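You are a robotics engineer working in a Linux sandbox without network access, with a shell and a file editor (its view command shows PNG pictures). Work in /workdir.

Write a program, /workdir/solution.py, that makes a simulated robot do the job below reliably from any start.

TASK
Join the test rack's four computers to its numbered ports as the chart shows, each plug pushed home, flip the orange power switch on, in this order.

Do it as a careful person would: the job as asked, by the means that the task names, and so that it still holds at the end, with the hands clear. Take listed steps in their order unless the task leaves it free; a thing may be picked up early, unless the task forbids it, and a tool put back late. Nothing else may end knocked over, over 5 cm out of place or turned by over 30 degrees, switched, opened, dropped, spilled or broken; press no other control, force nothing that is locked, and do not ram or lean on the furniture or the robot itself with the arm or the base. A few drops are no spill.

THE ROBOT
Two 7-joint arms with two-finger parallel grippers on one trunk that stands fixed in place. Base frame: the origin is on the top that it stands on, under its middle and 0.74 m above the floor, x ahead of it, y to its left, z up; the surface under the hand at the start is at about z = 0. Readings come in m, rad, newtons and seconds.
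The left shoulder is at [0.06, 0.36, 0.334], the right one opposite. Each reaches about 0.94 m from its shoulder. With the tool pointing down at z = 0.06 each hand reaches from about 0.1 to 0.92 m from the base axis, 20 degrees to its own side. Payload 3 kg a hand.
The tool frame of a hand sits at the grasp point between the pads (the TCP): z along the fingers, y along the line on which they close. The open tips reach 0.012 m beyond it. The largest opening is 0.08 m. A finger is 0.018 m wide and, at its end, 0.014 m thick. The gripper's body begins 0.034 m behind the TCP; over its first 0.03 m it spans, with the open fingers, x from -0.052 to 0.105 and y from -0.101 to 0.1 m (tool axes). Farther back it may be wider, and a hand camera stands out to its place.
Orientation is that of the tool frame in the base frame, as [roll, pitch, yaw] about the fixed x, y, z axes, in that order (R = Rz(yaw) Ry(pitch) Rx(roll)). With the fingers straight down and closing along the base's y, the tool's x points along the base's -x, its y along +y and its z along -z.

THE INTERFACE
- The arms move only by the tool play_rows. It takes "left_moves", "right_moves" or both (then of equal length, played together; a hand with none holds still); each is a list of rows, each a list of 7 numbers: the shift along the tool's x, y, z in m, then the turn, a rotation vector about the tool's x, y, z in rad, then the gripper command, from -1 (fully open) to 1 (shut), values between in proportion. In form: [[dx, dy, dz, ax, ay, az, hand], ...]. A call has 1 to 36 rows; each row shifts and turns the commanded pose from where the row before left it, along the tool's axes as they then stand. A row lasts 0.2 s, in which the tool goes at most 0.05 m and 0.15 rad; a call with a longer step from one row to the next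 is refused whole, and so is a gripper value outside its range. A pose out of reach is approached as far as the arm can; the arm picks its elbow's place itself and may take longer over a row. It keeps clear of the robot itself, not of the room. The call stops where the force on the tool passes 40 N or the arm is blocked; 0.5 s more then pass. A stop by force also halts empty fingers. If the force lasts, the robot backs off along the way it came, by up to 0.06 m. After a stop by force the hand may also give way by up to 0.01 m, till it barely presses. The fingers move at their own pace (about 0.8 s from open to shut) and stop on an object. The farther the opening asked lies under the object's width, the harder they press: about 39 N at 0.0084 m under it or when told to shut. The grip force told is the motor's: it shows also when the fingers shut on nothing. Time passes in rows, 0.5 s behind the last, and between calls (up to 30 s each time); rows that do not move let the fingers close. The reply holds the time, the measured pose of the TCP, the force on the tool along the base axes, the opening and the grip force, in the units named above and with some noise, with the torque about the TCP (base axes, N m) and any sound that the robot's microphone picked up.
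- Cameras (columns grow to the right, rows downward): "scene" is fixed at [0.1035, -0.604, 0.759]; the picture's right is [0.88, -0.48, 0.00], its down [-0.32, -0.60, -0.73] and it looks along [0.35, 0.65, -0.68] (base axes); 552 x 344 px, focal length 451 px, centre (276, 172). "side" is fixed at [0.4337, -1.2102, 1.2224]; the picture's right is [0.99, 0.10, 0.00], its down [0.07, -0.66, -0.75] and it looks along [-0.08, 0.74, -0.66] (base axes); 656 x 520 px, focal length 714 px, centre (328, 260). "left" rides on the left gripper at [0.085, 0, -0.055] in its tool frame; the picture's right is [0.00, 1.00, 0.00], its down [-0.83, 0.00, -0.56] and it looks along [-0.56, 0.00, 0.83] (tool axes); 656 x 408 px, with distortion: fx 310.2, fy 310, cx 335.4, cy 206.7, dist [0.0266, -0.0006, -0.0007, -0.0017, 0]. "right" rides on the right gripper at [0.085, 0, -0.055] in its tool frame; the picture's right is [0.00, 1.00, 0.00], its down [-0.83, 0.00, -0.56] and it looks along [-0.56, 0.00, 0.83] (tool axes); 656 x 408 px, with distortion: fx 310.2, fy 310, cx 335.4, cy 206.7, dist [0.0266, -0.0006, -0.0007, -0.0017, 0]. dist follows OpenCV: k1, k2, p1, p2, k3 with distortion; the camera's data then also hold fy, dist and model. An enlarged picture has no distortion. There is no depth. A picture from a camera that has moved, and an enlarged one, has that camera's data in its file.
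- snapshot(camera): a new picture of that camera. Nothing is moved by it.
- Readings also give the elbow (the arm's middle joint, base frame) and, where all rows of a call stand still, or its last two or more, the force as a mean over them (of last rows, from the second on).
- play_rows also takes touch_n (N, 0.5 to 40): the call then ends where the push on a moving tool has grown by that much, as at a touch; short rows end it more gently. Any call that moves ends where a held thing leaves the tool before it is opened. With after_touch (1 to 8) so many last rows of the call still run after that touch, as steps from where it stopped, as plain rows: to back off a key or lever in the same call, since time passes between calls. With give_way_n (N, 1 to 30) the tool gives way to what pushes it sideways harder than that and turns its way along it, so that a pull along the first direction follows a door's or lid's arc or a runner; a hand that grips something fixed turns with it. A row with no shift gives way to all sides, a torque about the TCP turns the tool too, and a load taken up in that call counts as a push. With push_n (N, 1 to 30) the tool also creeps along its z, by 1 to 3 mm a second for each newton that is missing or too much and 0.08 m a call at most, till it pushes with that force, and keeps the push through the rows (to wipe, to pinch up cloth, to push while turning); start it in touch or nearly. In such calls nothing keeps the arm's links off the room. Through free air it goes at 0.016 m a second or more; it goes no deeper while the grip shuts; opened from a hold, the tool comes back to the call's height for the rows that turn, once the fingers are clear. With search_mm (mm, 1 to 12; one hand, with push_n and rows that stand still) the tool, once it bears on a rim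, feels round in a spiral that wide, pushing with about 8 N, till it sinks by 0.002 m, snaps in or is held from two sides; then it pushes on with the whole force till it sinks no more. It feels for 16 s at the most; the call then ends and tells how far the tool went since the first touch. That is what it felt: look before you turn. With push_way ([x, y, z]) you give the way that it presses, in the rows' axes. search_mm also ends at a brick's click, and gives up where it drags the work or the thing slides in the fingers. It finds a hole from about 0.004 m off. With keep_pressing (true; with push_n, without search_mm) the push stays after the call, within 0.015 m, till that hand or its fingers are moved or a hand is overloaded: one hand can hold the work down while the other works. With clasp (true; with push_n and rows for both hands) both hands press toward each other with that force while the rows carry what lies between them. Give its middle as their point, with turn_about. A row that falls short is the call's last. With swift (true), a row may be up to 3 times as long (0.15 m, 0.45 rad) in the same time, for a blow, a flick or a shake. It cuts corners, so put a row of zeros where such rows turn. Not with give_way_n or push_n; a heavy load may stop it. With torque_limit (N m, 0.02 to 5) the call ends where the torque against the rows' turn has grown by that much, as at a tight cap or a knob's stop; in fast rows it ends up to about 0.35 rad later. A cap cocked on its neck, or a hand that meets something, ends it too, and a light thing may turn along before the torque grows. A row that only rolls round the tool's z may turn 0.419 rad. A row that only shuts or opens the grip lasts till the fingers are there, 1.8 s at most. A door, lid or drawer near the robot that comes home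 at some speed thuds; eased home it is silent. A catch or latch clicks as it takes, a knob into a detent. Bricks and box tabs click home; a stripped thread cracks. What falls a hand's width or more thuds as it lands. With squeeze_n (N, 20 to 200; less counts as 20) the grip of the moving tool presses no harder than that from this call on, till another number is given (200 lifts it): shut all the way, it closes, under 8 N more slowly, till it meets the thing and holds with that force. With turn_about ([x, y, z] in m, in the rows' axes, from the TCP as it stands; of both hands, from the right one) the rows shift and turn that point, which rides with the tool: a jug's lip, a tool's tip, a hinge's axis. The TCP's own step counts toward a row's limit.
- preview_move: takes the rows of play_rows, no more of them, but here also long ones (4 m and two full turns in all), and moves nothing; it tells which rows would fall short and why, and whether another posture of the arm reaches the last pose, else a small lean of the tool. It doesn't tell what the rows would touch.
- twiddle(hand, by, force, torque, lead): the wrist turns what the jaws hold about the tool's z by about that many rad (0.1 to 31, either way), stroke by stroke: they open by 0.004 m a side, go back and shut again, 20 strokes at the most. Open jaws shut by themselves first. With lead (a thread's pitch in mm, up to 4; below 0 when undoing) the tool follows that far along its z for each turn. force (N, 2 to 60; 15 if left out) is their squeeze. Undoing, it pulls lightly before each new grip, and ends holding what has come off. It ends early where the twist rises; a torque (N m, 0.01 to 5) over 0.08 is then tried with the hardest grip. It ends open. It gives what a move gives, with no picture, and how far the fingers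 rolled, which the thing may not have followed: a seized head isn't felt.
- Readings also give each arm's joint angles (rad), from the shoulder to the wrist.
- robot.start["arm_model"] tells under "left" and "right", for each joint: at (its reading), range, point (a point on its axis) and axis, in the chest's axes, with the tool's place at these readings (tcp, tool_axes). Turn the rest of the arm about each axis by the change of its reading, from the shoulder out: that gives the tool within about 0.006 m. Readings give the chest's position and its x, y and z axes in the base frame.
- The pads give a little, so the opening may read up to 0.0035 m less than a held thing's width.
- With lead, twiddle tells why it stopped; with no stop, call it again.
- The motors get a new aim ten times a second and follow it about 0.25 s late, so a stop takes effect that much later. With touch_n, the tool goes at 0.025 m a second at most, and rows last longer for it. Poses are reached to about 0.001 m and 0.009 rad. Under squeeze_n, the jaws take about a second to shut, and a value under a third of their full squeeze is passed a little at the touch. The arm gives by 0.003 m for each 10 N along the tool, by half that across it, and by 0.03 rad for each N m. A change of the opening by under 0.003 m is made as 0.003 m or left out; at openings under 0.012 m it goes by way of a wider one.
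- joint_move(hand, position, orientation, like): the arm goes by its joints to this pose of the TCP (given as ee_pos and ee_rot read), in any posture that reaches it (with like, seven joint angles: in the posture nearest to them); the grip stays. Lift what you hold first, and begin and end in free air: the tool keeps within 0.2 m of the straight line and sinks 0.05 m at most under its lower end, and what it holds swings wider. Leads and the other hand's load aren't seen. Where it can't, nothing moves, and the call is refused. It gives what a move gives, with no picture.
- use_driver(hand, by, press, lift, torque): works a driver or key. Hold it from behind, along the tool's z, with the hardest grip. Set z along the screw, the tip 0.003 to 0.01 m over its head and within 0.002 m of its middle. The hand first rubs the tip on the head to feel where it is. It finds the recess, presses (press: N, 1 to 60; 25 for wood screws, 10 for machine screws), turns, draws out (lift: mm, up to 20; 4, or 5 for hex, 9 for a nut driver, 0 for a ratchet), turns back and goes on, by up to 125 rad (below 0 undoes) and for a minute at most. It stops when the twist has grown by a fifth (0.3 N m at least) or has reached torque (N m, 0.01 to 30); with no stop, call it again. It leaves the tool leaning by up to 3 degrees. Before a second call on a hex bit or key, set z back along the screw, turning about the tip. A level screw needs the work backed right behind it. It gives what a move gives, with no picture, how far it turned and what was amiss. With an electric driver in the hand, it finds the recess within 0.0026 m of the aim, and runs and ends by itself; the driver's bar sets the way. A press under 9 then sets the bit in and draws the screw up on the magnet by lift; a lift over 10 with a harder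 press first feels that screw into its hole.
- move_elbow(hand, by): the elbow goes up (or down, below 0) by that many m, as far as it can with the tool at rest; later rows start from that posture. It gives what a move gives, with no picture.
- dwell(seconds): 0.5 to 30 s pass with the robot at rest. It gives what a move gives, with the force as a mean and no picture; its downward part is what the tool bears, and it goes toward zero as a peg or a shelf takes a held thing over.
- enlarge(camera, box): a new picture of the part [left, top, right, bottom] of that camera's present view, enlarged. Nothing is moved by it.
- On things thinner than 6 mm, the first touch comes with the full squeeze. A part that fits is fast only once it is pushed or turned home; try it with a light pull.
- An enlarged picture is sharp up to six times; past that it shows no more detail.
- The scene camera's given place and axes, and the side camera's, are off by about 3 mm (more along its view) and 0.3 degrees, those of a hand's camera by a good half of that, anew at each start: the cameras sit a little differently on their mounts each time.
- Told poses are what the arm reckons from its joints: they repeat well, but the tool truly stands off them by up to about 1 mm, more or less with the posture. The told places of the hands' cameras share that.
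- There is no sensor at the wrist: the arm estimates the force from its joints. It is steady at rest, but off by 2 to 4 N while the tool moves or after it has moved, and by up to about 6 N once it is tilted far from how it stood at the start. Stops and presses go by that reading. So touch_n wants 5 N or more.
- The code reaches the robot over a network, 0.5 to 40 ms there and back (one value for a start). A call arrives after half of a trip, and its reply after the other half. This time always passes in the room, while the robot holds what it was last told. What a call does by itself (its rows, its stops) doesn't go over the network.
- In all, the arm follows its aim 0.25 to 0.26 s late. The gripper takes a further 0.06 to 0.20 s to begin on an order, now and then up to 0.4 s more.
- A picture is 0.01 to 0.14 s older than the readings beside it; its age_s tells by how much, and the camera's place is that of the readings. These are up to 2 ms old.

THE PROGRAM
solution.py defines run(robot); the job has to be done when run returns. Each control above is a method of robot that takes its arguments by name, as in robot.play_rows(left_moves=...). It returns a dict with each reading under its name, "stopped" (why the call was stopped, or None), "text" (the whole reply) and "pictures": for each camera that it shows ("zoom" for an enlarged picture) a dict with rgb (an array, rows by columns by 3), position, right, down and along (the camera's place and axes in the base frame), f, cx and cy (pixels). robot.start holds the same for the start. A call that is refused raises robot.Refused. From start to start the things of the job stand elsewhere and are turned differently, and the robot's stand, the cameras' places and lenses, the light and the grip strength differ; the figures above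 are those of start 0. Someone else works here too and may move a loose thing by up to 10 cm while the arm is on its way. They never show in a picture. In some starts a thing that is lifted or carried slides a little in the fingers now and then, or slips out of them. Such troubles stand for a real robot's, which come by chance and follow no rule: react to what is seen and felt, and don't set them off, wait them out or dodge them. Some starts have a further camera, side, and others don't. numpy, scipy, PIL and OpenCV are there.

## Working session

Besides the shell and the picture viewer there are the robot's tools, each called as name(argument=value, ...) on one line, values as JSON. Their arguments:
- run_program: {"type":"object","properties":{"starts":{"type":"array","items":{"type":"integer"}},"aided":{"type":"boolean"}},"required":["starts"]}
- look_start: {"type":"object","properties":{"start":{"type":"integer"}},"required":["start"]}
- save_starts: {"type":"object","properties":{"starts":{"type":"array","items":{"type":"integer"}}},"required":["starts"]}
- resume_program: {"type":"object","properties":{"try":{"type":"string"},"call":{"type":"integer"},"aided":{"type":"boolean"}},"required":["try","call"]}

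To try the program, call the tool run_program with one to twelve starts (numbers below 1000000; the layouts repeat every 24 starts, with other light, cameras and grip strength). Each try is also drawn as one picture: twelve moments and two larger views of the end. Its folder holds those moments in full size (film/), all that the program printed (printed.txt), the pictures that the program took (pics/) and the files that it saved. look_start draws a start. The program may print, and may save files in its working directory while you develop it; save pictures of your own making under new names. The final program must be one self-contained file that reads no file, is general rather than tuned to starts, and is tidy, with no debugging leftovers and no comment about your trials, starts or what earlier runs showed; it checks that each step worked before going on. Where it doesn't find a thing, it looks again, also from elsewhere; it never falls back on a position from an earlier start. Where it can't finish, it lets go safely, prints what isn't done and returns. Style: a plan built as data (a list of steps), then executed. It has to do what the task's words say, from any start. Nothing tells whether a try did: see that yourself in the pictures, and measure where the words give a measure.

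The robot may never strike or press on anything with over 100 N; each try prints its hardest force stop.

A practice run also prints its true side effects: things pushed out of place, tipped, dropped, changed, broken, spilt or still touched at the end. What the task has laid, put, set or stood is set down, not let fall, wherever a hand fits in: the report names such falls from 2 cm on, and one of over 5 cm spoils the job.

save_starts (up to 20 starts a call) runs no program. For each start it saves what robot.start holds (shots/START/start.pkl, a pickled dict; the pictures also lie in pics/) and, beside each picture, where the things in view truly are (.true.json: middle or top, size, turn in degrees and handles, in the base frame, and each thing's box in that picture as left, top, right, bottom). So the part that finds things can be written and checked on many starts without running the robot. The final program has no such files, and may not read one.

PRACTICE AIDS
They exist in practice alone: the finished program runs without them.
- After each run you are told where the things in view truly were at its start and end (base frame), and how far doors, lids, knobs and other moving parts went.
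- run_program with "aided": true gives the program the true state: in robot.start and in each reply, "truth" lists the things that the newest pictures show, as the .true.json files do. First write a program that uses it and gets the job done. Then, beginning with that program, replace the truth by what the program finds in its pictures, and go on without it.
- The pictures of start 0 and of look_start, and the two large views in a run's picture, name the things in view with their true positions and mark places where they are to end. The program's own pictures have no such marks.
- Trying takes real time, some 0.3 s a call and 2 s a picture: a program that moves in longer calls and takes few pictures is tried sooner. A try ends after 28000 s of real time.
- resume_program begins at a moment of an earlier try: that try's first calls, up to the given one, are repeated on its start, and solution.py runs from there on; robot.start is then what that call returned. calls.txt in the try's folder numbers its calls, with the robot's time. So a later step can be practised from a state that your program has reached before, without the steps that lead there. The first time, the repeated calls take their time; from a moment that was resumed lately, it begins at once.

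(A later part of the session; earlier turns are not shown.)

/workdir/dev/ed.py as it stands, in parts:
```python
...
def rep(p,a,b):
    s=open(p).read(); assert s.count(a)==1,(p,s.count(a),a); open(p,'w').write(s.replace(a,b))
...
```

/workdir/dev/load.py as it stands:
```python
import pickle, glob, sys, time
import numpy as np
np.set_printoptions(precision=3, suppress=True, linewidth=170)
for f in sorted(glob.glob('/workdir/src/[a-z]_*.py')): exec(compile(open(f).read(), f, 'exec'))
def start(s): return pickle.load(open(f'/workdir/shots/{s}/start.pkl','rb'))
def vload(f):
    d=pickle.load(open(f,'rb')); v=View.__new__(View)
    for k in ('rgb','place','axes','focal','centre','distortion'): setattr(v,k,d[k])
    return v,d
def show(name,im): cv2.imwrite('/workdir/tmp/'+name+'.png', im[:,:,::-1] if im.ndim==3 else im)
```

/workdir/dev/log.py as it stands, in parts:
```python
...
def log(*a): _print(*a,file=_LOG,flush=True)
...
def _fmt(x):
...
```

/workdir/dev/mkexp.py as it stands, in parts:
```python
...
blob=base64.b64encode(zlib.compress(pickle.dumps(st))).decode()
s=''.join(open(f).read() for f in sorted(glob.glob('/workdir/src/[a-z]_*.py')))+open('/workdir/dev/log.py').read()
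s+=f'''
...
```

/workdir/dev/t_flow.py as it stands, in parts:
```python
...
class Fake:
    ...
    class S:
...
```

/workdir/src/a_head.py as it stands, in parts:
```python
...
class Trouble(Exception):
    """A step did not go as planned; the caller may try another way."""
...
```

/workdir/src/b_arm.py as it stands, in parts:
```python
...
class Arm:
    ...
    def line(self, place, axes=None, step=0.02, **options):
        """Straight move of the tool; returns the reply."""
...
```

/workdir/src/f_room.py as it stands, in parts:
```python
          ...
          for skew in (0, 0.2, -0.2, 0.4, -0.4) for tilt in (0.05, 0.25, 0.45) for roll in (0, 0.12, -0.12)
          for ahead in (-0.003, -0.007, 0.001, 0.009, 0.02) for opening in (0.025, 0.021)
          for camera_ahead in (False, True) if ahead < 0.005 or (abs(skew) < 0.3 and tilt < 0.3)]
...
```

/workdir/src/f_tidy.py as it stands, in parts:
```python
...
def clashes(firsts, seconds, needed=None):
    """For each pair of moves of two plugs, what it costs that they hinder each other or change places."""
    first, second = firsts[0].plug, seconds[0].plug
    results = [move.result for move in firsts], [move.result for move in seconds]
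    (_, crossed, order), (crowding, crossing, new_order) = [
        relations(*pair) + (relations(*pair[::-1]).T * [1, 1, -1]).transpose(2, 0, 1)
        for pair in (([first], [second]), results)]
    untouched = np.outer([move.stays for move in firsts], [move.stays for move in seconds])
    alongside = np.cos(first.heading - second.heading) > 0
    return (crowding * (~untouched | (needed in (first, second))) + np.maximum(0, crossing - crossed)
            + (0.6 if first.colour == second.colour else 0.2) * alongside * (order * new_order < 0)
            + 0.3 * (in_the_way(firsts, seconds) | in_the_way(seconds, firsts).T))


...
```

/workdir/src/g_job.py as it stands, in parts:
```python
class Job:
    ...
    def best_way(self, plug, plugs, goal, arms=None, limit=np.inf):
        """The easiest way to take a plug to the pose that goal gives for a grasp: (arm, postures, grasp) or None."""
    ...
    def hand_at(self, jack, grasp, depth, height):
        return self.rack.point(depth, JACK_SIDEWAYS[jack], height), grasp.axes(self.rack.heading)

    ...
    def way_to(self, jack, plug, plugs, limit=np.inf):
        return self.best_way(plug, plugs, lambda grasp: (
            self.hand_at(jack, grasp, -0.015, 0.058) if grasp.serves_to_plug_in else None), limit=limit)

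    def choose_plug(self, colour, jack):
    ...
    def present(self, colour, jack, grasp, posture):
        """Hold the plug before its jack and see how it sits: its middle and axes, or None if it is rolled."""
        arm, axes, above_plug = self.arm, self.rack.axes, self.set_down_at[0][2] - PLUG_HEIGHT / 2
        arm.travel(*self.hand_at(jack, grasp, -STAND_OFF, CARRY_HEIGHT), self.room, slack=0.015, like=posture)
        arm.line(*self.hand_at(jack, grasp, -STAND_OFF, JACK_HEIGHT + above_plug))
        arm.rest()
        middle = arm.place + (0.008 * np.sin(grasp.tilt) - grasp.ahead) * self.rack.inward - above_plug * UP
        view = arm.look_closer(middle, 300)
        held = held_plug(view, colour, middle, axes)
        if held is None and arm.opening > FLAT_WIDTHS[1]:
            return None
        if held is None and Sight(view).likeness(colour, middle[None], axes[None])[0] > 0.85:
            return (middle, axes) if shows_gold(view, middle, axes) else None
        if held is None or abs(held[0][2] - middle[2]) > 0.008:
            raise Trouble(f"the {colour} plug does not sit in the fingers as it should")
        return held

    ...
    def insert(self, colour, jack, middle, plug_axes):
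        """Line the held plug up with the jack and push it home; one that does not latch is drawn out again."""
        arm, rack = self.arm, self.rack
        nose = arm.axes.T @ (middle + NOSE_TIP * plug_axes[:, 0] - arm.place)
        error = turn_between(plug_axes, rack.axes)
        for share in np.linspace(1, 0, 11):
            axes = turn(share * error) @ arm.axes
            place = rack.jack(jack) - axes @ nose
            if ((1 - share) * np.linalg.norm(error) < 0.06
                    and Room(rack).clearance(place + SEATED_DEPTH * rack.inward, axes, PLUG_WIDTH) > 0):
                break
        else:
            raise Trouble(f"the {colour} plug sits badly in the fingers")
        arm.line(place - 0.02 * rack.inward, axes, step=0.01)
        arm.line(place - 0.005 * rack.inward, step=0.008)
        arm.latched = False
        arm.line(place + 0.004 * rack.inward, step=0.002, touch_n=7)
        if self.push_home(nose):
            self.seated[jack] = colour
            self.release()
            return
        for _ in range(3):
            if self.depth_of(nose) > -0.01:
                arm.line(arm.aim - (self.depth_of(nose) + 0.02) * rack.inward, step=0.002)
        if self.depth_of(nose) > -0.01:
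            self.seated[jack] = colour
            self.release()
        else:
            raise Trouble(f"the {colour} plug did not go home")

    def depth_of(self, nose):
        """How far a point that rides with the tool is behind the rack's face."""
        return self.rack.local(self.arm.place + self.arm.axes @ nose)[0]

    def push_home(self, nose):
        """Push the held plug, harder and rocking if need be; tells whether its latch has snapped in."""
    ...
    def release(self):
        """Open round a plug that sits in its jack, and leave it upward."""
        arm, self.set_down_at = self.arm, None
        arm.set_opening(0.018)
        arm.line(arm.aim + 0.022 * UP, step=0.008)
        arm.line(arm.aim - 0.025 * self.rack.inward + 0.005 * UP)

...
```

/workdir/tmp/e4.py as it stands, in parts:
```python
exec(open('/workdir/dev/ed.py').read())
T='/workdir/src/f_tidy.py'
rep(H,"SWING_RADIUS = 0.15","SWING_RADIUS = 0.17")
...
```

```bash
cd /workdir && cat src/e_plug.py dev/log.py dev/build.sh dev/ed.py dev/sum.py
```

```text
def plug_points():
    """Points (ahead, left, up) on a plug's coloured part, and ones just off it."""
    ring = np.array([[1, 0], [0.9, 0.9], [0, 1], [-0.9, 0.9], [-1, 0], [-0.9, -0.9], [0, -1], [0.9, -0.9]])
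    sections = [(9.3, 6.4, 5.5), (7, 6.5, 5.5), (3, 6.5, 5.5), (-2, 6.5, 5.5), (-7, 6.5, 5.5), (-10.5, 6.4, 5.4),
                (-14, 4.5, 4), (-17, 2.9, 2.9), (-20, 2.5, 2.5), (-23, 2, 2)]
    on = [[ahead, *(point * (wide, high))] for ahead, wide, high in sections for point in ring
          if ahead < 0 or point[1] >= 0]
    off = [[ahead, left, 4] for ahead in (14.5, 16.5, 19, 22) for left in (-5, -1, 1, 5)]
    off += [[ahead, side * left, 0] for ahead, left in ((5, 14), (-5, 14), (-19, 9), (-23, 8)) for side in (1, -1)]
    return np.array(on) * 1e-3, np.array(off) * 1e-3


ON_PLUG, OFF_PLUG = plug_points()


@dataclass(eq=False)
class Plug:
    """A loose plug, how well it fits the picture, and points of the table on which other leads lie."""
    colour: str
    place: np.ndarray
    heading: float
    score: float = 0.0
    cables: np.ndarray = field(default_factory=NOWHERE.copy)

    def points(self, ahead, left=0.0):
        ahead, left = np.broadcast_arrays(ahead, left)
        return self.place + np.stack([ahead, left, 0 * ahead], -1) @ turn([0, 0, self.heading]).T

    def outline(self, cable=0.01):
        ahead = np.arange(NOSE_TIP, PLUG_TAIL - cable, -0.004)
        half = np.interp(ahead, [PLUG_TAIL, TAPER_END, BOOT_REAR], [0.003, 0.004, PLUG_WIDTH / 2])
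        return np.vstack([self.points(ahead, half), self.points(ahead, -half)])

    def finger_room(self, ahead=-0.003, opening=0.025, skew=0.0):
        """Points of the table under fingers that stand open round the plug."""
        along, out = np.reshape(np.meshgrid(np.linspace(-1, 1, 5) * FINGER_HALF_WIDTH,
                                            opening / 2 + np.linspace(0, FINGER_THICKNESS, 4)), (2, -1))
        hand = replace(self, place=self.points(ahead), heading=self.heading + skew)
        return np.vstack([hand.points(along, out), hand.points(along, -out)])

    def shifted(self, shift):
        return replace(self, place=self.place + shift)

    def swung(self, sideways):
        heading = self.heading + sideways / SWING_RADIUS
        return replace(self, place=self.points(-SWING_RADIUS) + SWING_RADIUS * level(heading), heading=heading)

    def pushed(self, shift):
        """The plug after a push; one from the side swings it at the end of its cable."""
        sideways = shift @ level(self.heading + np.pi / 2)
        if abs(sideways) < 0.6 * np.linalg.norm(shift):
            return self.shifted(shift)
        return self.swung(shift @ shift / sideways)

    def touches(self, points, cable=0.0):
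        """Whether the plug, or so much of its cable, is at any of these points."""
        return self.distance(points, cable).min() < PLUG_GAP

    def beside(self, other):
        """How far the other plug lies to the left, across the mean of both headings."""
        return (other.place - self.place) @ level(self.heading + wrapped(other.heading - self.heading) / 2 + np.pi / 2)

    def overlaps(self, other):
        return np.mean(self.distance(other.points(np.linspace(TAPER_END, BOOT_FRONT, 10))) < 0.002) > 0.25

    def distance(self, points, cable=0.0):
        ahead, left, _ = ((points - self.place) @ turn([0, 0, self.heading])).T
        half = np.interp(ahead, [TAPER_END, BOOT_REAR], [0.004, PLUG_WIDTH / 2])
        return np.maximum(np.maximum(ahead - NOSE_TIP, PLUG_TAIL - cable - ahead), abs(left) - half)


class Sight:
    """What a picture tells about the leads."""

    def __init__(self, view):
        self.view, self.colours = view, colour_maps(view.rgb)
        self.any_lead = np.maximum.reduce(list(self.colours.values()))

    def cover(self, points):
        return self.view.sample(self.any_lead, points)

    def likeness(self, colour, places, axes):
        """How well a plug of that colour fits the picture at each pose; other leads may cross it."""
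        own = self.colours[colour]
        on, off = [self.view.pixels(places[:, None] + points @ np.swapaxes(axes, -1, -2))
                   for points in (ON_PLUG, OFF_PLUG)]
        return (0.4 * sample(own, on) + 0.6 * sample(self.any_lead, on)).mean(1) - 0.6 * sample(own, off).mean(1)

    def fit(self, plug):
        """The best fitting level pose near a plug's."""
        grid = np.stack(np.meshgrid(*[np.linspace(-1, 1, 5)] * 3), -1).reshape(-1, 3)
        for reach in (0.003, 0.0015, 0.0007):
            places, headings = plug.place + reach * grid * [1, 1, 0], plug.heading + 50 * reach * grid[:, 2]
            scores = self.likeness(plug.colour, places, Rotation.from_rotvec(np.outer(headings, UP)).as_matrix())
            best = scores.argmax()
            plug = Plug(plug.colour, places[best], wrapped(headings[best]), scores[best])
        return plug

    def guesses(self, colour, places):
        """Distinct poses at these places that a plug of that colour may have."""
        headings, found = np.linspace(-np.pi, np.pi, 36, endpoint=False), []
        scores = np.array([self.likeness(colour, places, turn(heading * UP)[None]) for heading in headings])
        while len(found) < 10 and scores.max() > 0.5:
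            row, column = np.unravel_index(scores.argmax(), scores.shape)
            found.append(self.fit(Plug(colour, places[column], headings[row])))
            scores[np.outer(abs(wrapped(headings - headings[row])) < 0.8,
                            np.linalg.norm(places - places[column], axis=1) < 0.009)] = 0
        return found

    def plugs(self, rack, seated):
        """The loose plugs on the table in front of the rack; seated maps jacks to colours."""
        table = rack.point(np.arange(-0.38, 0, 0.001)[:, None], np.arange(-0.3, 0.3, 0.001), PLUG_HEIGHT / 2)
        thickness = cv2.distanceTransform((self.cover(table) > 0.4).astype(np.uint8), cv2.DIST_L2, 5)
        table, thick, found = table[::3, ::3], thickness[::3, ::3] > 3.5, []
        for colour, own in self.colours.items():
            places = table[thick & (self.view.sample(own, table) > 0.3)]
            jacks = [jack for jack in seated if seated[jack] == colour]
            for jack in jacks:
                boot = rack.jack(jack) - 0.018 * rack.inward
                places = places[np.linalg.norm(self.view.on_plane(boot - self.view.place, table[0, 0], UP) - places,
                                               axis=1) > 0.022]
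            guesses = self.guesses(colour, places) if len(places) else []
            groups = [group for count in range(3 - len(jacks)) for group in combinations(guesses, count)
                      if not any(first.overlaps(second) for first, second in combinations(group, 2))]
            found += max(groups, key=lambda group: sum(plug.score - 0.62 for plug in group))
        leads = table[self.cover(table) > 0.5]
        for plug in found:
            itself = (plug.distance(leads, 0.03) < 0.005) & (self.view.sample(self.colours[plug.colour], leads) > 0.3)
            plug.cables = leads[~itself]
        return found

    def lies_on_top(self, first, second):
        """Whether the lead runs unbroken from one of its plugs to the other, so that none lies across it."""
        lead = np.pad(self.colours[first.colour] > 0.3, 1, constant_values=True)
        parts = cv2.connectedComponents(lead.astype(np.uint8))[1][1:-1, 1:-1]
        (left, top), (right, bottom) = self.view.pixels([first.place, second.place]).round().astype(int)
        return parts[top, left] == parts[bottom, right] > 0

    def standing_out(self, colour, rack, jack):
        """How far the plug in a jack is from being home; None if there is none."""
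        shifts = np.arange(-0.004, 0.016, 0.0005)
        places = rack.point(SEATED_DEPTH - NOSE_TIP - shifts, JACK_SIDEWAYS[jack], JACK_HEIGHT)
        scores = cv2.GaussianBlur(self.likeness(colour, places, rack.axes[None]), (0, 0), 1)
        return shifts[scores.argmax()] if scores.max() > 0.6 else None


def shows_gold(view, middle, axes):
    """Whether the picture has the warm colour of contacts on a plug's nose."""
    nose = view.flatten(view.rgb, middle + axes @ CONTACTS, axes[:, 1], axes[:, 0], (88, 24), 2.5e-4)
    red, _, blue = cv2.split(cv2.GaussianBlur(nose.astype(np.float32), (0, 0), 2))
    warmth = (red - blue) / (red + blue + 10)
    warmth -= np.percentile(warmth, 30)
    return np.mean((0.04 < warmth) & (warmth < 0.35)) > 0.07


def spot_contacts(view, near):
    """Middle of a held plug's eight gold contacts and their length in pixels; or None."""
    red, _, blue = cv2.split(cv2.GaussianBlur(view.rgb.astype(np.float32), (0, 0), 0.8))
    pitch = CONTACT_PITCH * view.focal[0] / ((near - view.place) @ view.axes[2])
    stripes = np.gradient(red - blue, axis=1)
    half = np.array([9, 16]) * pitch
    (left, top), (right, bottom) = np.maximum(0, view.pixels(near) + [-half, half]).astype(int)
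    window = np.clip(stripes[top:bottom, left:right], -12, 12)
    columns, rows = np.meshgrid(*[np.arange(-int(reach * pitch), int(reach * pitch) + 1) for reach in (5, 2.2)])
    if np.any(np.less(window.shape, np.add(columns.shape, 3))):
        return None
    length = abs(np.diff(view.pixels([near, near + CONTACT_LENGTH * level(0)])[:, 1]))

    def match(spacing, slope):
        across, down = columns / spacing, rows - slope * columns
        pattern = np.sin(2 * np.pi * across) * (abs(across) < 4) * np.clip(length / 2 - abs(down) + 0.5, 0, 1)
        return best_match(cv2.matchTemplate(window, pattern.astype(np.float32), cv2.TM_CCOEFF_NORMED))

    shape = max(product(pitch * np.linspace(0.88, 1.12, 9), (-0.12, 0, 0.12)), key=lambda values: match(*values)[0])
    simplex = shape + np.diag([0.02 * pitch, 0.05, 0])[:, :2]
    spacing, slope = minimize(lambda values: -match(*values)[0], shape, method="Nelder-Mead",
                              options=dict(initial_simplex=simplex, xatol=0.005, fatol=1e-4)).x
    score, where = match(spacing, slope)
    if score < 0.6 or where is None:
        return None
    middle = where + [left + columns.max(), top + rows.max()]
    across, down = np.meshgrid(np.arange(-4, 4, 0.125) * spacing, np.arange(-4.5 * pitch, 4.5 * pitch, 0.1))
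    patch = sample(stripes, middle + np.stack([across, down + slope * across], -1))
    strength = abs(patch @ np.exp(2j * np.pi * across[0] / spacing))
    striped = down[strength > strength.max() / 2, 0]
    middle[1] += striped.mean()
    first, last = [view.ray(middle + side * spacing * np.array([1, slope])) for side in (-0.5, 0.5)]
    return view.place + CONTACT_PITCH / np.linalg.norm(last - first) * view.ray(middle), 0.1 * len(striped)


def held_plug(view, colour, middle, axes):
    """Middle and axes (ahead, left, up) of a held plug, near the given ones; None if its contacts do not show."""
    sight, seen = Sight(view), spot_contacts(view, middle + axes @ CONTACTS)
    if seen is None:
        return None
    contacts, length = seen
    poses = np.array([axes @ turn([0, pitch, 0]) for pitch in np.linspace(-0.6, 0.6, 121)])
    lengths = np.ptp([view.pixels(contacts + end * CONTACT_LENGTH * poses[:, :, 0])[:, 1] for end in (-0.5, 0.5)], 0)
    axes = poses[np.argmax(sight.likeness(colour, contacts - poses @ CONTACTS, poses) - 0.05 * abs(lengths - length))]
    expected = middle + axes @ CONTACTS
    if abs(contacts[2] - expected[2]) < 0.002:
        contacts = view.on_plane(contacts - view.place, (contacts + expected) / 2, UP)
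    return contacts - axes @ CONTACTS, axes


# ---- development wrapper ----
import pickle, builtins, traceback
_LOG=open('log.txt','w'); _N=[0]; _print=builtins.print
def log(*a): _print(*a,file=_LOG,flush=True)
def print(*a): log('!!',*a); _print(*a)
def _truth(arm):
    T=arm.readings.get('truth') or []
    return ' '.join('%s(%.0f,%.0f,%.0f|%s,%s)'%(t['name'][0],*np.array(t['centre'])*1e3,'%.0f'%np.degrees(wrapped(np.radians((t['yaw'] or 0)+90))),t['tilt']) for t in sorted(T,key=lambda t:(t['name'],-t['centre'][0])) if 'plug' in t['name'])
_call=Arm.call
def call(self,control,**kw):
    try: r=_call(self,control,**kw)
    except Trouble as e: log('  REFUSED',self.side[0],e,np.round(kw.get('position',0),3),np.round(kw.get('like',0),2)); raise
    if control not in('snapshot','enlarge','preview_move'):
        ex=[l for l in r['text'].split('\n') if not l.startswith(('left_','right_','time','chest','left joints','right joints','stops so far','stopped'))]
        st=r['stopped'] or ''
        st='TOUCH' if 'as much as was asked' in st else st[:110] and 'STOP '+st[:110]
        log(f"  {r['time']:.0f} {self.side[0]} {control[:5]}",' '.join('%.1f'%v for v in self.place*1e3),'F',' '.join('%.0f'%v for v in self.force),'w%.1f'%(self.opening*1e3),
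              np.round(self.joints,1).tolist() if control=='joint_move' else '',st,*[e[:200] for e in ex])
    return r
Arm.call=call
def _keep(fn,tag):
    def f(self,*a,**k):
        view=fn(self,*a,**k); import sys; name=f'v{_N[0]:03d}_{sys._getframe(1).f_code.co_name}'; _N[0]+=1
        pickle.dump({'rgb':view.rgb,'place':view.place,'axes':view.axes,'focal':view.focal,'centre':view.centre,'distortion':view.distortion,
                 'side':self.side,'tcp':self.place,'tool':self.axes,'opening':self.opening,'truth':self.readings.get('truth'),'args':a,
                 'rack':_JOB and _JOB[0].rack and (_JOB[0].rack.origin,_JOB[0].rack.heading),'seated':_JOB and dict(_JOB[0].seated),'change':self.camera.change},open(name+'.pkl','wb'))
        log('  PIC',name,_truth(self)); return view
    return f
Arm.look=_keep(Arm.look,''); Arm.look_closer=_keep(Arm.look_closer,'')
_JOB=[]
def _fmt(x):
    if isinstance(x,Plug): return '%s(%.0f,%.0f|%.0f|%.2f)'%(x.colour[0],*x.place[:2]*1e3,np.degrees(x.heading),x.score)
    if isinstance(x,Grasp): return 'G(sk%.1f t%.2f r%.2f a%.0f o%.0f%s)'%(x.skew,x.tilt,x.roll,x.ahead*1e3,x.opening*1e3,' REV'*x.camera_ahead)
    if isinstance(x,Arm): return x.side
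    if isinstance(x,Stroke): return 'S(%.1f %s->%s top%d)'%(x.cost,(x.first[0]*1e3).round(),(x.last[0]*1e3).round(),x.on_top)
    if isinstance(x,Rack): return 'Rack(%.1f,%.1f,%.4f)'%(*x.origin[:2]*1e3,x.heading)
    if isinstance(x,(list,tuple)): return '['+' '.join(map(_fmt,x))+']'
    if isinstance(x,np.ndarray): return ('rot'+str(Rotation.from_matrix(x).as_rotvec().round(3)) if x.shape==(3,3) else str(x.round(4)) if x.size<=3 else '.')
    if isinstance(x,float): return '%.4f'%x
    if isinstance(x,np.bool_): return str(x)
    return str(x)[:60] if isinstance(x,(str,int,dict,type(None))) else '.'
def _trace(owner,name,args=True,result=True):
    fn=getattr(owner,name) if owner else globals()[name]
    def f(*a,**k):
        if owner is Job and not _JOB: _JOB.append(a[0])
        if args: log('>',name,*[_fmt(x)[:90] for x in a[1:] if not (isinstance(x,list) and x and isinstance(x[0],Plug))])
        r=fn(*a,**k)
        if result: log('<',name,_fmt(r))
        return r
    f.__name__=name
    setattr(owner,name,f) if owner else globals().__setitem__(name,f)
for _n in 'get_ready locate_rack read_wiring make_room shift draw_back plug_in take insert switch_on check_plugs push_again plug_in_early turn_over'.split():
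    if hasattr(Job,_n): _trace(Job,_n,True,False)
for _n in 'loose_plugs spot_switch carry contacts_side'.split():
    if hasattr(Job,_n): _trace(Job,_n,False,True)
for _n in 'held_plug find_rack fit_rack read_chart gold'.split(): _trace(None,_n,False,True)
_trace(Sight,'standing_out',False,True); _trace(Sight,'lies_on_top',False,True)
_run=run
def run(robot):
    try: _run(robot)
    except Exception: print(traceback.format_exc())
    if _JOB: log('END',_JOB[0].seated); _print('END',len(_JOB[0].seated),'seated, t=%.0f'%_JOB[0].arm.readings['time'])
#!/bin/bash
cd /workdir; cat src/[a-z]_*.py "$@" > solution.py; python -c "import ast;ast.parse(open('/workdir/solution.py').read())"; wc -l solution.py
def sub(p,a,b,new):
    s=open(p).read(); i=s.index(a); j=s.index(b,i) if b else len(s)
    open(p,'w').write(s[:i]+new+s[j:])
def rep(p,a,b):
    s=open(p).read(); assert s.count(a)==1,(p,s.count(a),a); open(p,'w').write(s.replace(a,b))
H,B,C,D,E,F,G=['/workdir/src/%s.py'%n for n in 'a_head b_arm c_view d_rack e_plug f_room g_job'.split()]
"""one-line-per-action summary of run logs"""
import sys,re
for f in sys.argv[1:]:
    out=[]; push=0
    for l in open(f+'/log.txt'):
        l=l.rstrip()
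        if l.startswith('> draw_back'): out.append('[%s]'%('^' if 'top1' in l else 's'))
        elif l.startswith('> take'):
            m=re.search(r'take (\w)\S+ (\w+) .*G\(sk(\S+) t(\S+) r(\S+) a(\S+) o\d+( REV)?',l)
            out.append(m[1]+'L'*(m[2]=='left')+'r'*bool(m[7])+(':sk'+m[3])*(float(m[3])!=0)+(':t'+m[4])*(float(m[4])>.1)+':roll'*(float(m[5])!=0)+(':a'+m[6])*(m[6]!='-3'))
        elif l.startswith('> turn_over'): out.append('TURN@'+pic)
        elif l.startswith('< contacts_side'): out.append('side'+l.split()[-1])
        elif l.startswith('> make_room'): out.append('|')
        elif l.startswith('< carry True'): out[-1]='('+out[-1]+')'
        elif l.startswith('PIC',2): pic=l.split()[1][:4]
        elif l.startswith('< held_plug'):
            m=re.search(r'rot\[\s*(\S+)\s+(\S+)',l); out[-1]+='@none' if not m else ('@%.2f'%-float(m[2]))*(abs(float(m[2]))>.035)
        elif l.startswith('> insert'): push=0
        elif l.startswith('!!'): out.append('\n   !!%s %s\n  '%(pic,l[3:100]))
        elif l.startswith('END'): out.append('END%d'%l.count(':'))
        elif 'REFUSED' in l: out.append('REFUSED')
        elif re.match(r'  \d+ [rl] ',l):
            if 'since the first touch' in l: push+=1
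            if 'heard' in l: out.append('<%s%s>'%(l.split('heard:')[1].strip()[:20].replace('snap','ok'),push if push>1 else ''))
            if 'STOP' in l and 'first touch' not in l and 'sank' not in l: out.append('\n   STOP@%s %s\n  '%(pic,l[:150]))
    print(f.split('/')[-1],' '.join(out))
```

```bash
cd /workdir && python - <<'EOF'
exec(open('dev/ed.py').read())
T='/workdir/src/f_tidy.py'
L='/workdir/dev/log.py'
rep(L,"    if isinstance(x,Stroke): return 'S(%.1f %s->%s top%d)'%(x.cost,(x.first[0]*1e3).round(),(x.last[0]*1e3).round(),x.on_top)\n",
"    if isinstance(x,Stroke): return 'S(%s->%s top%d)'%((x.first[0]*1e3).round(),(x.last[0]*1e3).round(),x.on_top)\n    if isinstance(x,Move): return 'M(%.2f %s -> %s %s)'%(x.cost,_fmt(x.plug),_fmt(x.result),'stroke' if x.stroke else 'carry')\n")
rep(L,"'held_plug find_rack fit_rack read_chart gold'","'held_plug find_rack fit_rack read_chart shows_gold next_move'")
rep(L,"make_room shift draw_back","make_room draw_back")
rep(T,"alongside = np.cos(first.heading - second.heading) > 0\n","alongside = np.cos(first.heading - second.heading) > 0 and np.linalg.norm(first.place - second.place) < 0.1\n")
rep(G,"""        arm.line(place + 0.004 * rack.inward, step=0.002, touch_n=7)
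        if self.push_home(nose):
            self.seated[jack] = colour
            self.release()
            return
        for _ in range(3):
            if self.depth_of(nose) > -0.01:
                arm.line(arm.aim - (self.depth_of(nose) + 0.02) * rack.inward, step=0.002)
        if self.depth_of(nose) > -0.01:
            self.seated[jack] = colour
            self.release()
        else:
            raise Trouble(f"the {colour} plug did not go home")
""","""        try:
            arm.line(place + 0.004 * rack.inward, step=0.002, touch_n=7)
            home = self.push_home(nose)
        except Trouble:
            home = arm.latched
        for _ in range(3):
            if not home and self.depth_of(nose) > -0.01:
                arm.line(arm.aim - (self.depth_of(nose) + 0.02) * rack.inward, step=0.002)
        if self.depth_of(nose) <= -0.01:
            raise Trouble(f"the {colour} plug did not go home")
        self.seated[jack] = colour
        self.release()
""")
rep(G,"""        return self.best_way(plug, plugs, lambda grasp: (
            self.hand_at(jack, grasp, -0.015, 0.058) if grasp.serves_to_plug_in else None), limit=limit)
""","""        \"\"\"The way to bring a plug to a jack; every other new attempt prefers to see it from its nose.\"\"\"
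        def way(fits):
            return self.best_way(plug, plugs, limit=limit, goal=lambda grasp: (
                self.hand_at(jack, grasp, -0.015, 0.058) if grasp.serves_to_plug_in and fits(grasp) else None))

        return self.failures % 2 and way(lambda grasp: grasp.camera_ahead) or way(lambda grasp: True)
""")
rep(G,"if held is None or abs(held[0][2] - middle[2]) > 0.008:","if held is None or abs(held[0][2] - middle[2]) > 0.008 + 0.02 * abs(held[1][2, 0]):")
EOF
grep -n "!!" -B14 -A3 runs/032_start39/log.txt | cut -c1-260 | tail -80; cat dev/flow_all.sh
```

```text
304-  336 r play_ 314.2 15.1 270.2 F 1 -0 -1 w28.8  
305-  339 r joint 240.7 -110.9 73.6 F 0 1 0 w28.8 [1.3, 0.0, -0.3, 2.9, 0.6, 0.2, -1.0] 
306-  PIC v036_take b(404,-65,49|0,88) b(404,-131,48|0,89) g(404,-201,48|0,89) g(240,-109,6|71,90) r(404,231,48|0,89) r(190,63,6|-89,90) y(405,95,48|0,89) y(405,161,48|0,90)
307-  341 r play_ 240.8 -108.6 47.7 F -0 1 -1 w28.8  
308-  342 r play_ 241.0 -108.3 32.1 F 1 -2 1 w28.8  
309-  343 r play_ 240.9 -108.3 17.4 F 1 -1 0 w28.8  
310-  344 r play_ 240.6 -108.4 18.2 F 0 -0 4 w13.3  
311-  346 r play_ 241.1 -107.9 73.9 F 1 0 -0 w13.3  
312-  349 r joint 353.1 31.4 74.2 F 2 0 -1 w13.3 [1.1, 0.3, -0.1, 2.4, -0.0, 0.3, 0.9] 
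313-  350 r play_ 352.7 30.9 59.4 F -0 -0 -1 w13.3  
314-  350 r play_ 352.6 30.9 59.3 F -0 -0 -1 w13.3  
315-  PIC v037_present b(404,-65,49|0,89) b(404,-131,48|0,89) g(404,-201,48|0,89) g(353,31,47|1,90) r(404,231,48|0,89) r(190,63,6|-89,90) y(405,95,48|0,89) y(405,161,48|0,90)
316-< held_plug [[0.3511 0.0313 0.0478] rot[ 0.    -0.02   0.002]]
317-> insert green 4 [0.3511 0.0313 0.0478] rot[ 0.    -0.02   0.002]
318:!! plug the green lead into its port: the green plug sits badly in the fingers
319-  352 r play_ 352.8 30.7 73.9 F -1 0 -0 w13.3  
320-  355 r joint 240.3 -107.9 73.5 F 0 1 -1 w13.3 [0.7, 0.0, 0.3, 2.9, 0.6, 0.2, -1.0] 
321-  356 r play_ 241.3 -108.2 39.0 F 2 0 -2 w13.3  
--
429-< standing_out -0.0015
430-< standing_out -0.0005
431-  PIC v048_gaps b(404,-65,48|1,89) b(237,-96,6|-82,88) g(404,-201,48|0,89) g(403,31,48|1,89) r(404,-33,48|0,89) r(404,231,48|0,89) y(405,161,48|0,90) y(404,95,48|0,90)
432-< standing_out None
433-< standing_out -0.0005
434-  456 r joint 354.4 95.7 200.0 F 0 1 1 w79.6 [1.4, 0.1, -0.3, 2.3, -0.3, 0.6, 1.3] 
435-  PIC v049_gaps b(404,-65,48|1,89) b(237,-96,6|-82,88) g(404,-201,48|0,89) g(403,31,48|1,89) r(404,-33,48|0,89) r(404,231,48|0,89) y(405,161,48|0,90) y(404,95,48|0,90)
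436-< standing_out None
437-  458 r joint 354.6 -65.1 199.8 F -2 1 -1 w79.6 [0.6, -0.2, 0.2, 2.8, -0.3, 0.4, 1.1] 
438-  PIC v050_gaps b(404,-65,48|1,89) b(237,-96,6|-82,88) g(404,-201,48|0,89) g(403,31,48|1,89) r(404,-33,48|0,89) r(404,231,48|0,89) y(405,161,48|0,90) y(404,95,48|0,90)
439-< standing_out None
440-  461 r joint 314.2 15.8 269.8 F 0 1 -2 w79.6 [1.4, -0.1, -0.6, 2.3, 0.3, 1.2, 0.7] 
441-  PIC v051_loose_plugs b(404,-65,48|1,89) b(237,-96,6|-82,88) g(404,-201,48|0,89) g(403,31,48|1,89) r(404,-33,48|0,89) r(404,231,48|0,89) y(405,161,48|0,90) y(404,95,48|0,90)
442-< loose_plugs [b(236,-96|-84|1.00)]
443:!! check the plugs: a blue plug has come out
444-> check_plugs
445-> plug_in yellow 1
446-> plug_in yellow 2
#!/bin/bash
cd /workdir; export OMP_NUM_THREADS=1; (python dev/t_flow.py 0 1 2 3 4 5 6 7 8 9 10 11 "$@" > tmp/f1.txt 2>&1 &  python dev/t_flow.py 12 13 14 15 16 17 18 19 20 21 22 23 "$@" > tmp/f2.txt 2>&1; wait); cat tmp/f1.txt tmp/f2.txt | cut -c1-260
python - <<'F'
exec(open('/workdir/dev/load.py').read())
ims=[pickle.load(open('/workdir/tmp/flow_%02d.pkl'%s,'rb')) for s in range(24)]
show('a',np.vstack([np.hstack(ims[i*2:i*2+2]) for i in range(12)]))
F
```

```bash
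cd /workdir && sed -n 325,430p runs/032_start39/log.txt | cut -c1-230; python dev/sum.py runs/032_start39
```

```text
  362 r play_ 240.2 -108.1 32.3 F -1 3 -2 w36.0  
  363 r play_ 240.3 -108.7 73.4 F 1 0 -0 w36.4  
> plug_in green 4
  366 r joint 284.6 -85.3 270.1 F 1 0 -0 w36.4 [-0.2, -0.5, 0.9, 2.5, 0.6, 1.4, 0.3] 
  367 r play_ 285.1 -84.5 269.9 F 1 2 -1 w79.9  
  PIC v038_loose_plugs b(404,-65,48|0,89) b(404,-131,48|0,89) g(404,-201,48|0,89) g(240,-108,6|82,90) r(404,231,48|0,89) r(190,63,6|-89,90) y(405,95,48|0,89) y(405,161,48|0,90)
< loose_plugs [g(240,-109|81|0.81) r(189,63|-90|0.95)]
> shift g(240,-109|81|0.81) .
> take g(240,-109|81|0.81) right [. .] G(sk0.0 t0.05 r0.12 a9 o25)
  372 r play_ 285.1 -84.6 269.9 F 1 2 -1 w24.5  
  375 r joint 241.7 -100.9 74.0 F 1 0 -0 w24.5 [0.7, 0.0, 0.3, 2.9, 0.6, 0.2, -1.0] 
  PIC v039_take b(404,-65,48|0,89) b(404,-131,48|0,89) g(404,-201,48|0,89) g(240,-108,6|82,90) r(404,231,48|0,89) r(190,63,6|-89,90) y(405,95,48|0,89) y(405,161,48|0,90)
  376 r play_ 241.8 -95.5 47.6 F -0 1 -0 w24.5  
  377 r play_ 242.5 -95.9 31.3 F 1 -0 -0 w24.5  
  378 r play_ 241.9 -95.5 17.4 F 2 1 1 w24.5  
  379 r play_ 242.1 -95.6 18.5 F 1 0 5 w13.3  
  381 r play_ 241.7 -96.1 74.0 F 1 1 -2 w13.3  
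  382 r play_ 242.1 -95.4 73.9 F 0 1 -3 w13.3  
  383 r joint 177.4 -40.6 73.7 F 0 -1 -1 w13.3 [1.0, 0.1, 0.3, 2.9, 0.6, 0.2, -0.7]  heard: pop
  384 r play_ 177.7 -40.4 39.7 F -1 -1 -1 w13.3  
  386 r play_ 177.5 -40.7 18.6 F 2 0 0 w13.3  
  387 r play_ 177.6 -40.8 17.3 F 1 -0 -1 w21.2  
  388 r play_ 177.7 -40.9 31.9 F 1 -1 1 w21.2  
  388 r play_ 177.7 -40.9 31.8 F 1 -1 1 w36.0  
  390 r play_ 177.0 -41.3 74.5 F 1 -1 -1 w36.0  
< carry True
  393 r joint 284.5 -84.8 270.4 F 1 0 -1 w36.0 [-0.2, -0.5, 0.9, 2.5, 0.6, 1.4, 0.3] 
  394 r play_ 284.5 -84.7 270.3 F 2 1 -1 w79.9  
  PIC v040_loose_plugs b(404,-65,48|0,89) b(221,-214,6|-66,89) g(404,-201,48|0,89) g(196,-49,6|89,90) r(404,231,48|0,89) r(190,63,6|-89,90) y(405,95,48|0,89) y(405,161,48|0,90)
< loose_plugs [g(195,-50|89|0.95) r(188,63|-90|0.96)]
> take g(195,-50|89|0.95) right [. .] G(sk0.0 t0.05 r0.00 a-3 o25)
  396 r play_ 284.5 -84.7 270.3 F 2 0 -1 w24.5  
  398 r joint 194.6 -53.4 73.7 F 0 1 0 w24.5 [0.8, 0.1, 0.4, 2.9, -0.0, 0.1, -0.4] 
  PIC v041_take b(404,-65,48|0,89) b(221,-214,6|-66,89) g(404,-201,48|0,89) g(196,-49,6|89,90) r(404,231,48|0,89) r(190,63,6|-89,90) y(405,95,48|0,89) y(405,161,48|0,90)
  400 r play_ 195.7 -52.5 45.9 F -2 1 0 w24.5  
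  400 r play_ 196.3 -52.8 30.8 F 1 0 0 w24.5  
  402 r play_ 196.1 -52.0 16.6 F 0 -0 0 w24.5  
  403 r play_ 196.0 -52.1 16.7 F 1 -1 0 w13.3  
  405 r play_ 195.9 -51.8 73.7 F 0 1 -3 w13.3  
  407 r joint 352.5 30.8 74.1 F -1 0 -1 w13.3 [1.0, 0.3, -0.1, 2.4, -0.0, 0.3, 1.0] 
  408 r play_ 352.1 30.8 58.6 F 1 1 0 w13.3  
  409 r play_ 352.1 30.8 58.9 F 1 1 0 w13.3  
  PIC v042_present b(404,-65,48|0,89) b(217,-110,6|-79,88) g(404,-201,48|0,89) g(355,31,48|0,90) r(404,231,48|0,89) r(190,63,6|-89,90) y(405,95,48|0,89) y(405,161,48|0,90)
< held_plug [[0.3543 0.031  0.0485] rot[ 0.    -0.02   0.002]]
> insert green 4 [0.3543 0.031  0.0485] rot[ 0.    -0.02   0.002]
  410 r play_ 369.1 31.2 58.9 F -0 0 -1 w13.3  
  410 r play_ 383.6 30.9 58.4 F -1 0 0 w13.3  
  412 r play_ 391.8 31.2 59.0 F -3 -1 2 w13.3  
  415 r play_ 400.5 31.0 59.2 F 6 2 -4 w13.3  STOP stopped in row 3 (right hand): it sank and bears again, or is held from two sides; the commanded pose is now t the right tool went since the first touch: [0.0079, -0.0002, 0.0002]
  416 r play_ 400.5 31.0 59.1 F 1 1 -1 w18.4  
  418 r play_ 397.5 31.3 80.9 F -1 1 -1 w18.4  
  418 r play_ 372.7 31.5 85.8 F -1 1 -2 w18.4  
> plug_in red 6
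  420 r joint 314.7 15.0 269.8 F 2 -1 -1 w18.4 [1.3, -0.1, -0.5, 2.3, 0.3, 1.2, 0.7] 
  422 r play_ 314.5 15.2 270.3 F 1 1 -0 w79.9  
  PIC v043_loose_plugs b(404,-65,48|0,89) b(237,-96,6|-82,88) g(404,-201,48|0,89) g(403,31,48|0,89) r(404,231,48|0,89) r(190,63,6|-89,90) y(405,95,48|0,89) y(405,161,48|0,90)
< loose_plugs [r(189,63|-90|0.96)]
> take r(189,63|-90|0.96) right [. .] G(sk0.0 t0.05 r0.00 a-3 o25 REV)
  424 r play_ 314.6 15.2 270.3 F 1 1 -0 w25.6  
  426 r joint 188.4 66.3 73.8 F -1 -1 2 w25.6 [1.4, 0.3, -0.1, 2.5, 0.0, 0.4, -0.3] 
  PIC v044_take b(404,-65,48|0,89) b(237,-96,6|-82,88) g(404,-201,48|0,89) g(403,31,48|0,89) r(404,231,48|0,89) r(190,63,6|-89,90) y(405,95,48|0,89) y(405,161,48|0,90)
  427 r play_ 189.1 65.4 46.3 F 0 1 -1 w25.6  
  428 r play_ 189.0 65.3 30.4 F 0 0 -0 w25.6  
  430 r play_ 188.3 64.9 16.2 F 2 2 -0 w25.6  
  430 r play_ 188.5 64.9 16.3 F 1 1 -1 w13.3  
  432 r play_ 188.6 64.9 74.0 F 0 1 -2 w13.3  
  435 r joint 352.4 -33.1 74.0 F -1 1 -1 w13.3 [1.0, 0.2, -0.1, 2.6, -0.1, 0.3, -2.2] 
  436 r play_ 352.4 -32.8 57.8 F -0 1 -2 w13.3  
  437 r play_ 352.5 -33.0 58.0 F -0 1 -1 w13.3  
  PIC v045_present b(404,-65,48|0,89) b(237,-96,6|-82,88) g(404,-201,48|0,89) g(403,31,48|0,89) r(404,231,48|0,89) r(355,-33,48|-1,90) y(405,95,48|0,89) y(405,161,48|0,90)
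< held_plug [[ 0.355  -0.0334  0.0481] rot[ 0.    -0.01   0.002]]
> insert red 6 [ 0.355  -0.0334  0.0481] rot[ 0.    -0.01   0.002]
  438 r play_ 368.9 -32.6 57.7 F -1 1 -2 w13.3  
  439 r play_ 383.8 -31.9 57.6 F -1 1 -2 w13.3  
  440 r play_ 390.2 -32.4 57.4 F -6 1 1 w13.3  
  444 r play_ 402.5 -32.7 58.6 F -1 1 0 w13.3  STOP stopped in row 3 (right hand): it sank and bears again, or is held from two sides; the commanded pose is now t the right tool went since the first touch: [0.0094, -0.0002, 0.0004
  445 r play_ 402.5 -32.8 58.6 F 0 1 -2 w18.4  
  446 r play_ 402.6 -32.4 80.8 F 2 0 -2 w18.4  
  447 r play_ 378.4 -33.1 85.4 F 1 1 -0 w18.4  
> plug_in yellow 1
> plug_in blue 8
> plug_in green 9
> plug_in red 0
> plug_in yellow 2
> plug_in blue 7
> plug_in green 4
> plug_in red 6
> check_plugs
> plug_in yellow 1
> plug_in yellow 2
> plug_in blue 8
> plug_in blue 7
> plug_in green 9
> plug_in green 4
> plug_in red 0
> plug_in red 6
  448 r play_ 378.0 -32.6 85.6 F 1 1 0 w79.6  
  454 r joint 304.4 15.1 190.4 F -1 1 -2 w79.6 [0.4, -0.1, 0.7, 2.6, -0.3, 0.5, 1.3] 
  PIC v046_gaps b(404,-65,48|1,89) b(237,-96,6|-82,88) g(404,-201,48|0,89) g(403,31,48|1,89) r(404,-33,48|0,89) r(404,231,48|0,89) y(405,161,48|0,90) y(404,95,48|0,90)
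< standing_out -0.0010
< standing_out -0.0005
  PIC v047_gaps b(404,-65,48|1,89) b(237,-96,6|-82,88) g(404,-201,48|0,89) g(403,31,48|1,89) r(404,-33,48|0,89) r(404,231,48|0,89) y(405,161,48|0,90) y(404,95,48|0,90)
< standing_out -0.0020
< standing_out -0.0010
< standing_out -0.0015
< standing_out -0.0005
032_start39 rr:t0.25 <ok> g <ok> | [s] (y:t0.25) [s] [s] (b) [s] yr <ok> b <ok> yr <ok> b <ok> g:sk0.2:roll:a1 
   !!v037 plug the green lead into its port: the green plug sits badly in the fingers
   g:roll:a9 (<pop>) g <ok> rr <ok> 
   !!v051 check the plugs: a blue plug has come out
   br:t0.25 <ok> <click> END8
```

```bash
cd /workdir && python - <<'EOF'
exec(open('dev/ed.py').read())
rep(F,"(-0.003, -0.007, 0.001, 0.009, 0.02)","(-0.003, -0.007, 0.0, 0.009, 0.02)")
EOF
dev/build.sh dev/log.py
```

```text
1687 solution.py
```

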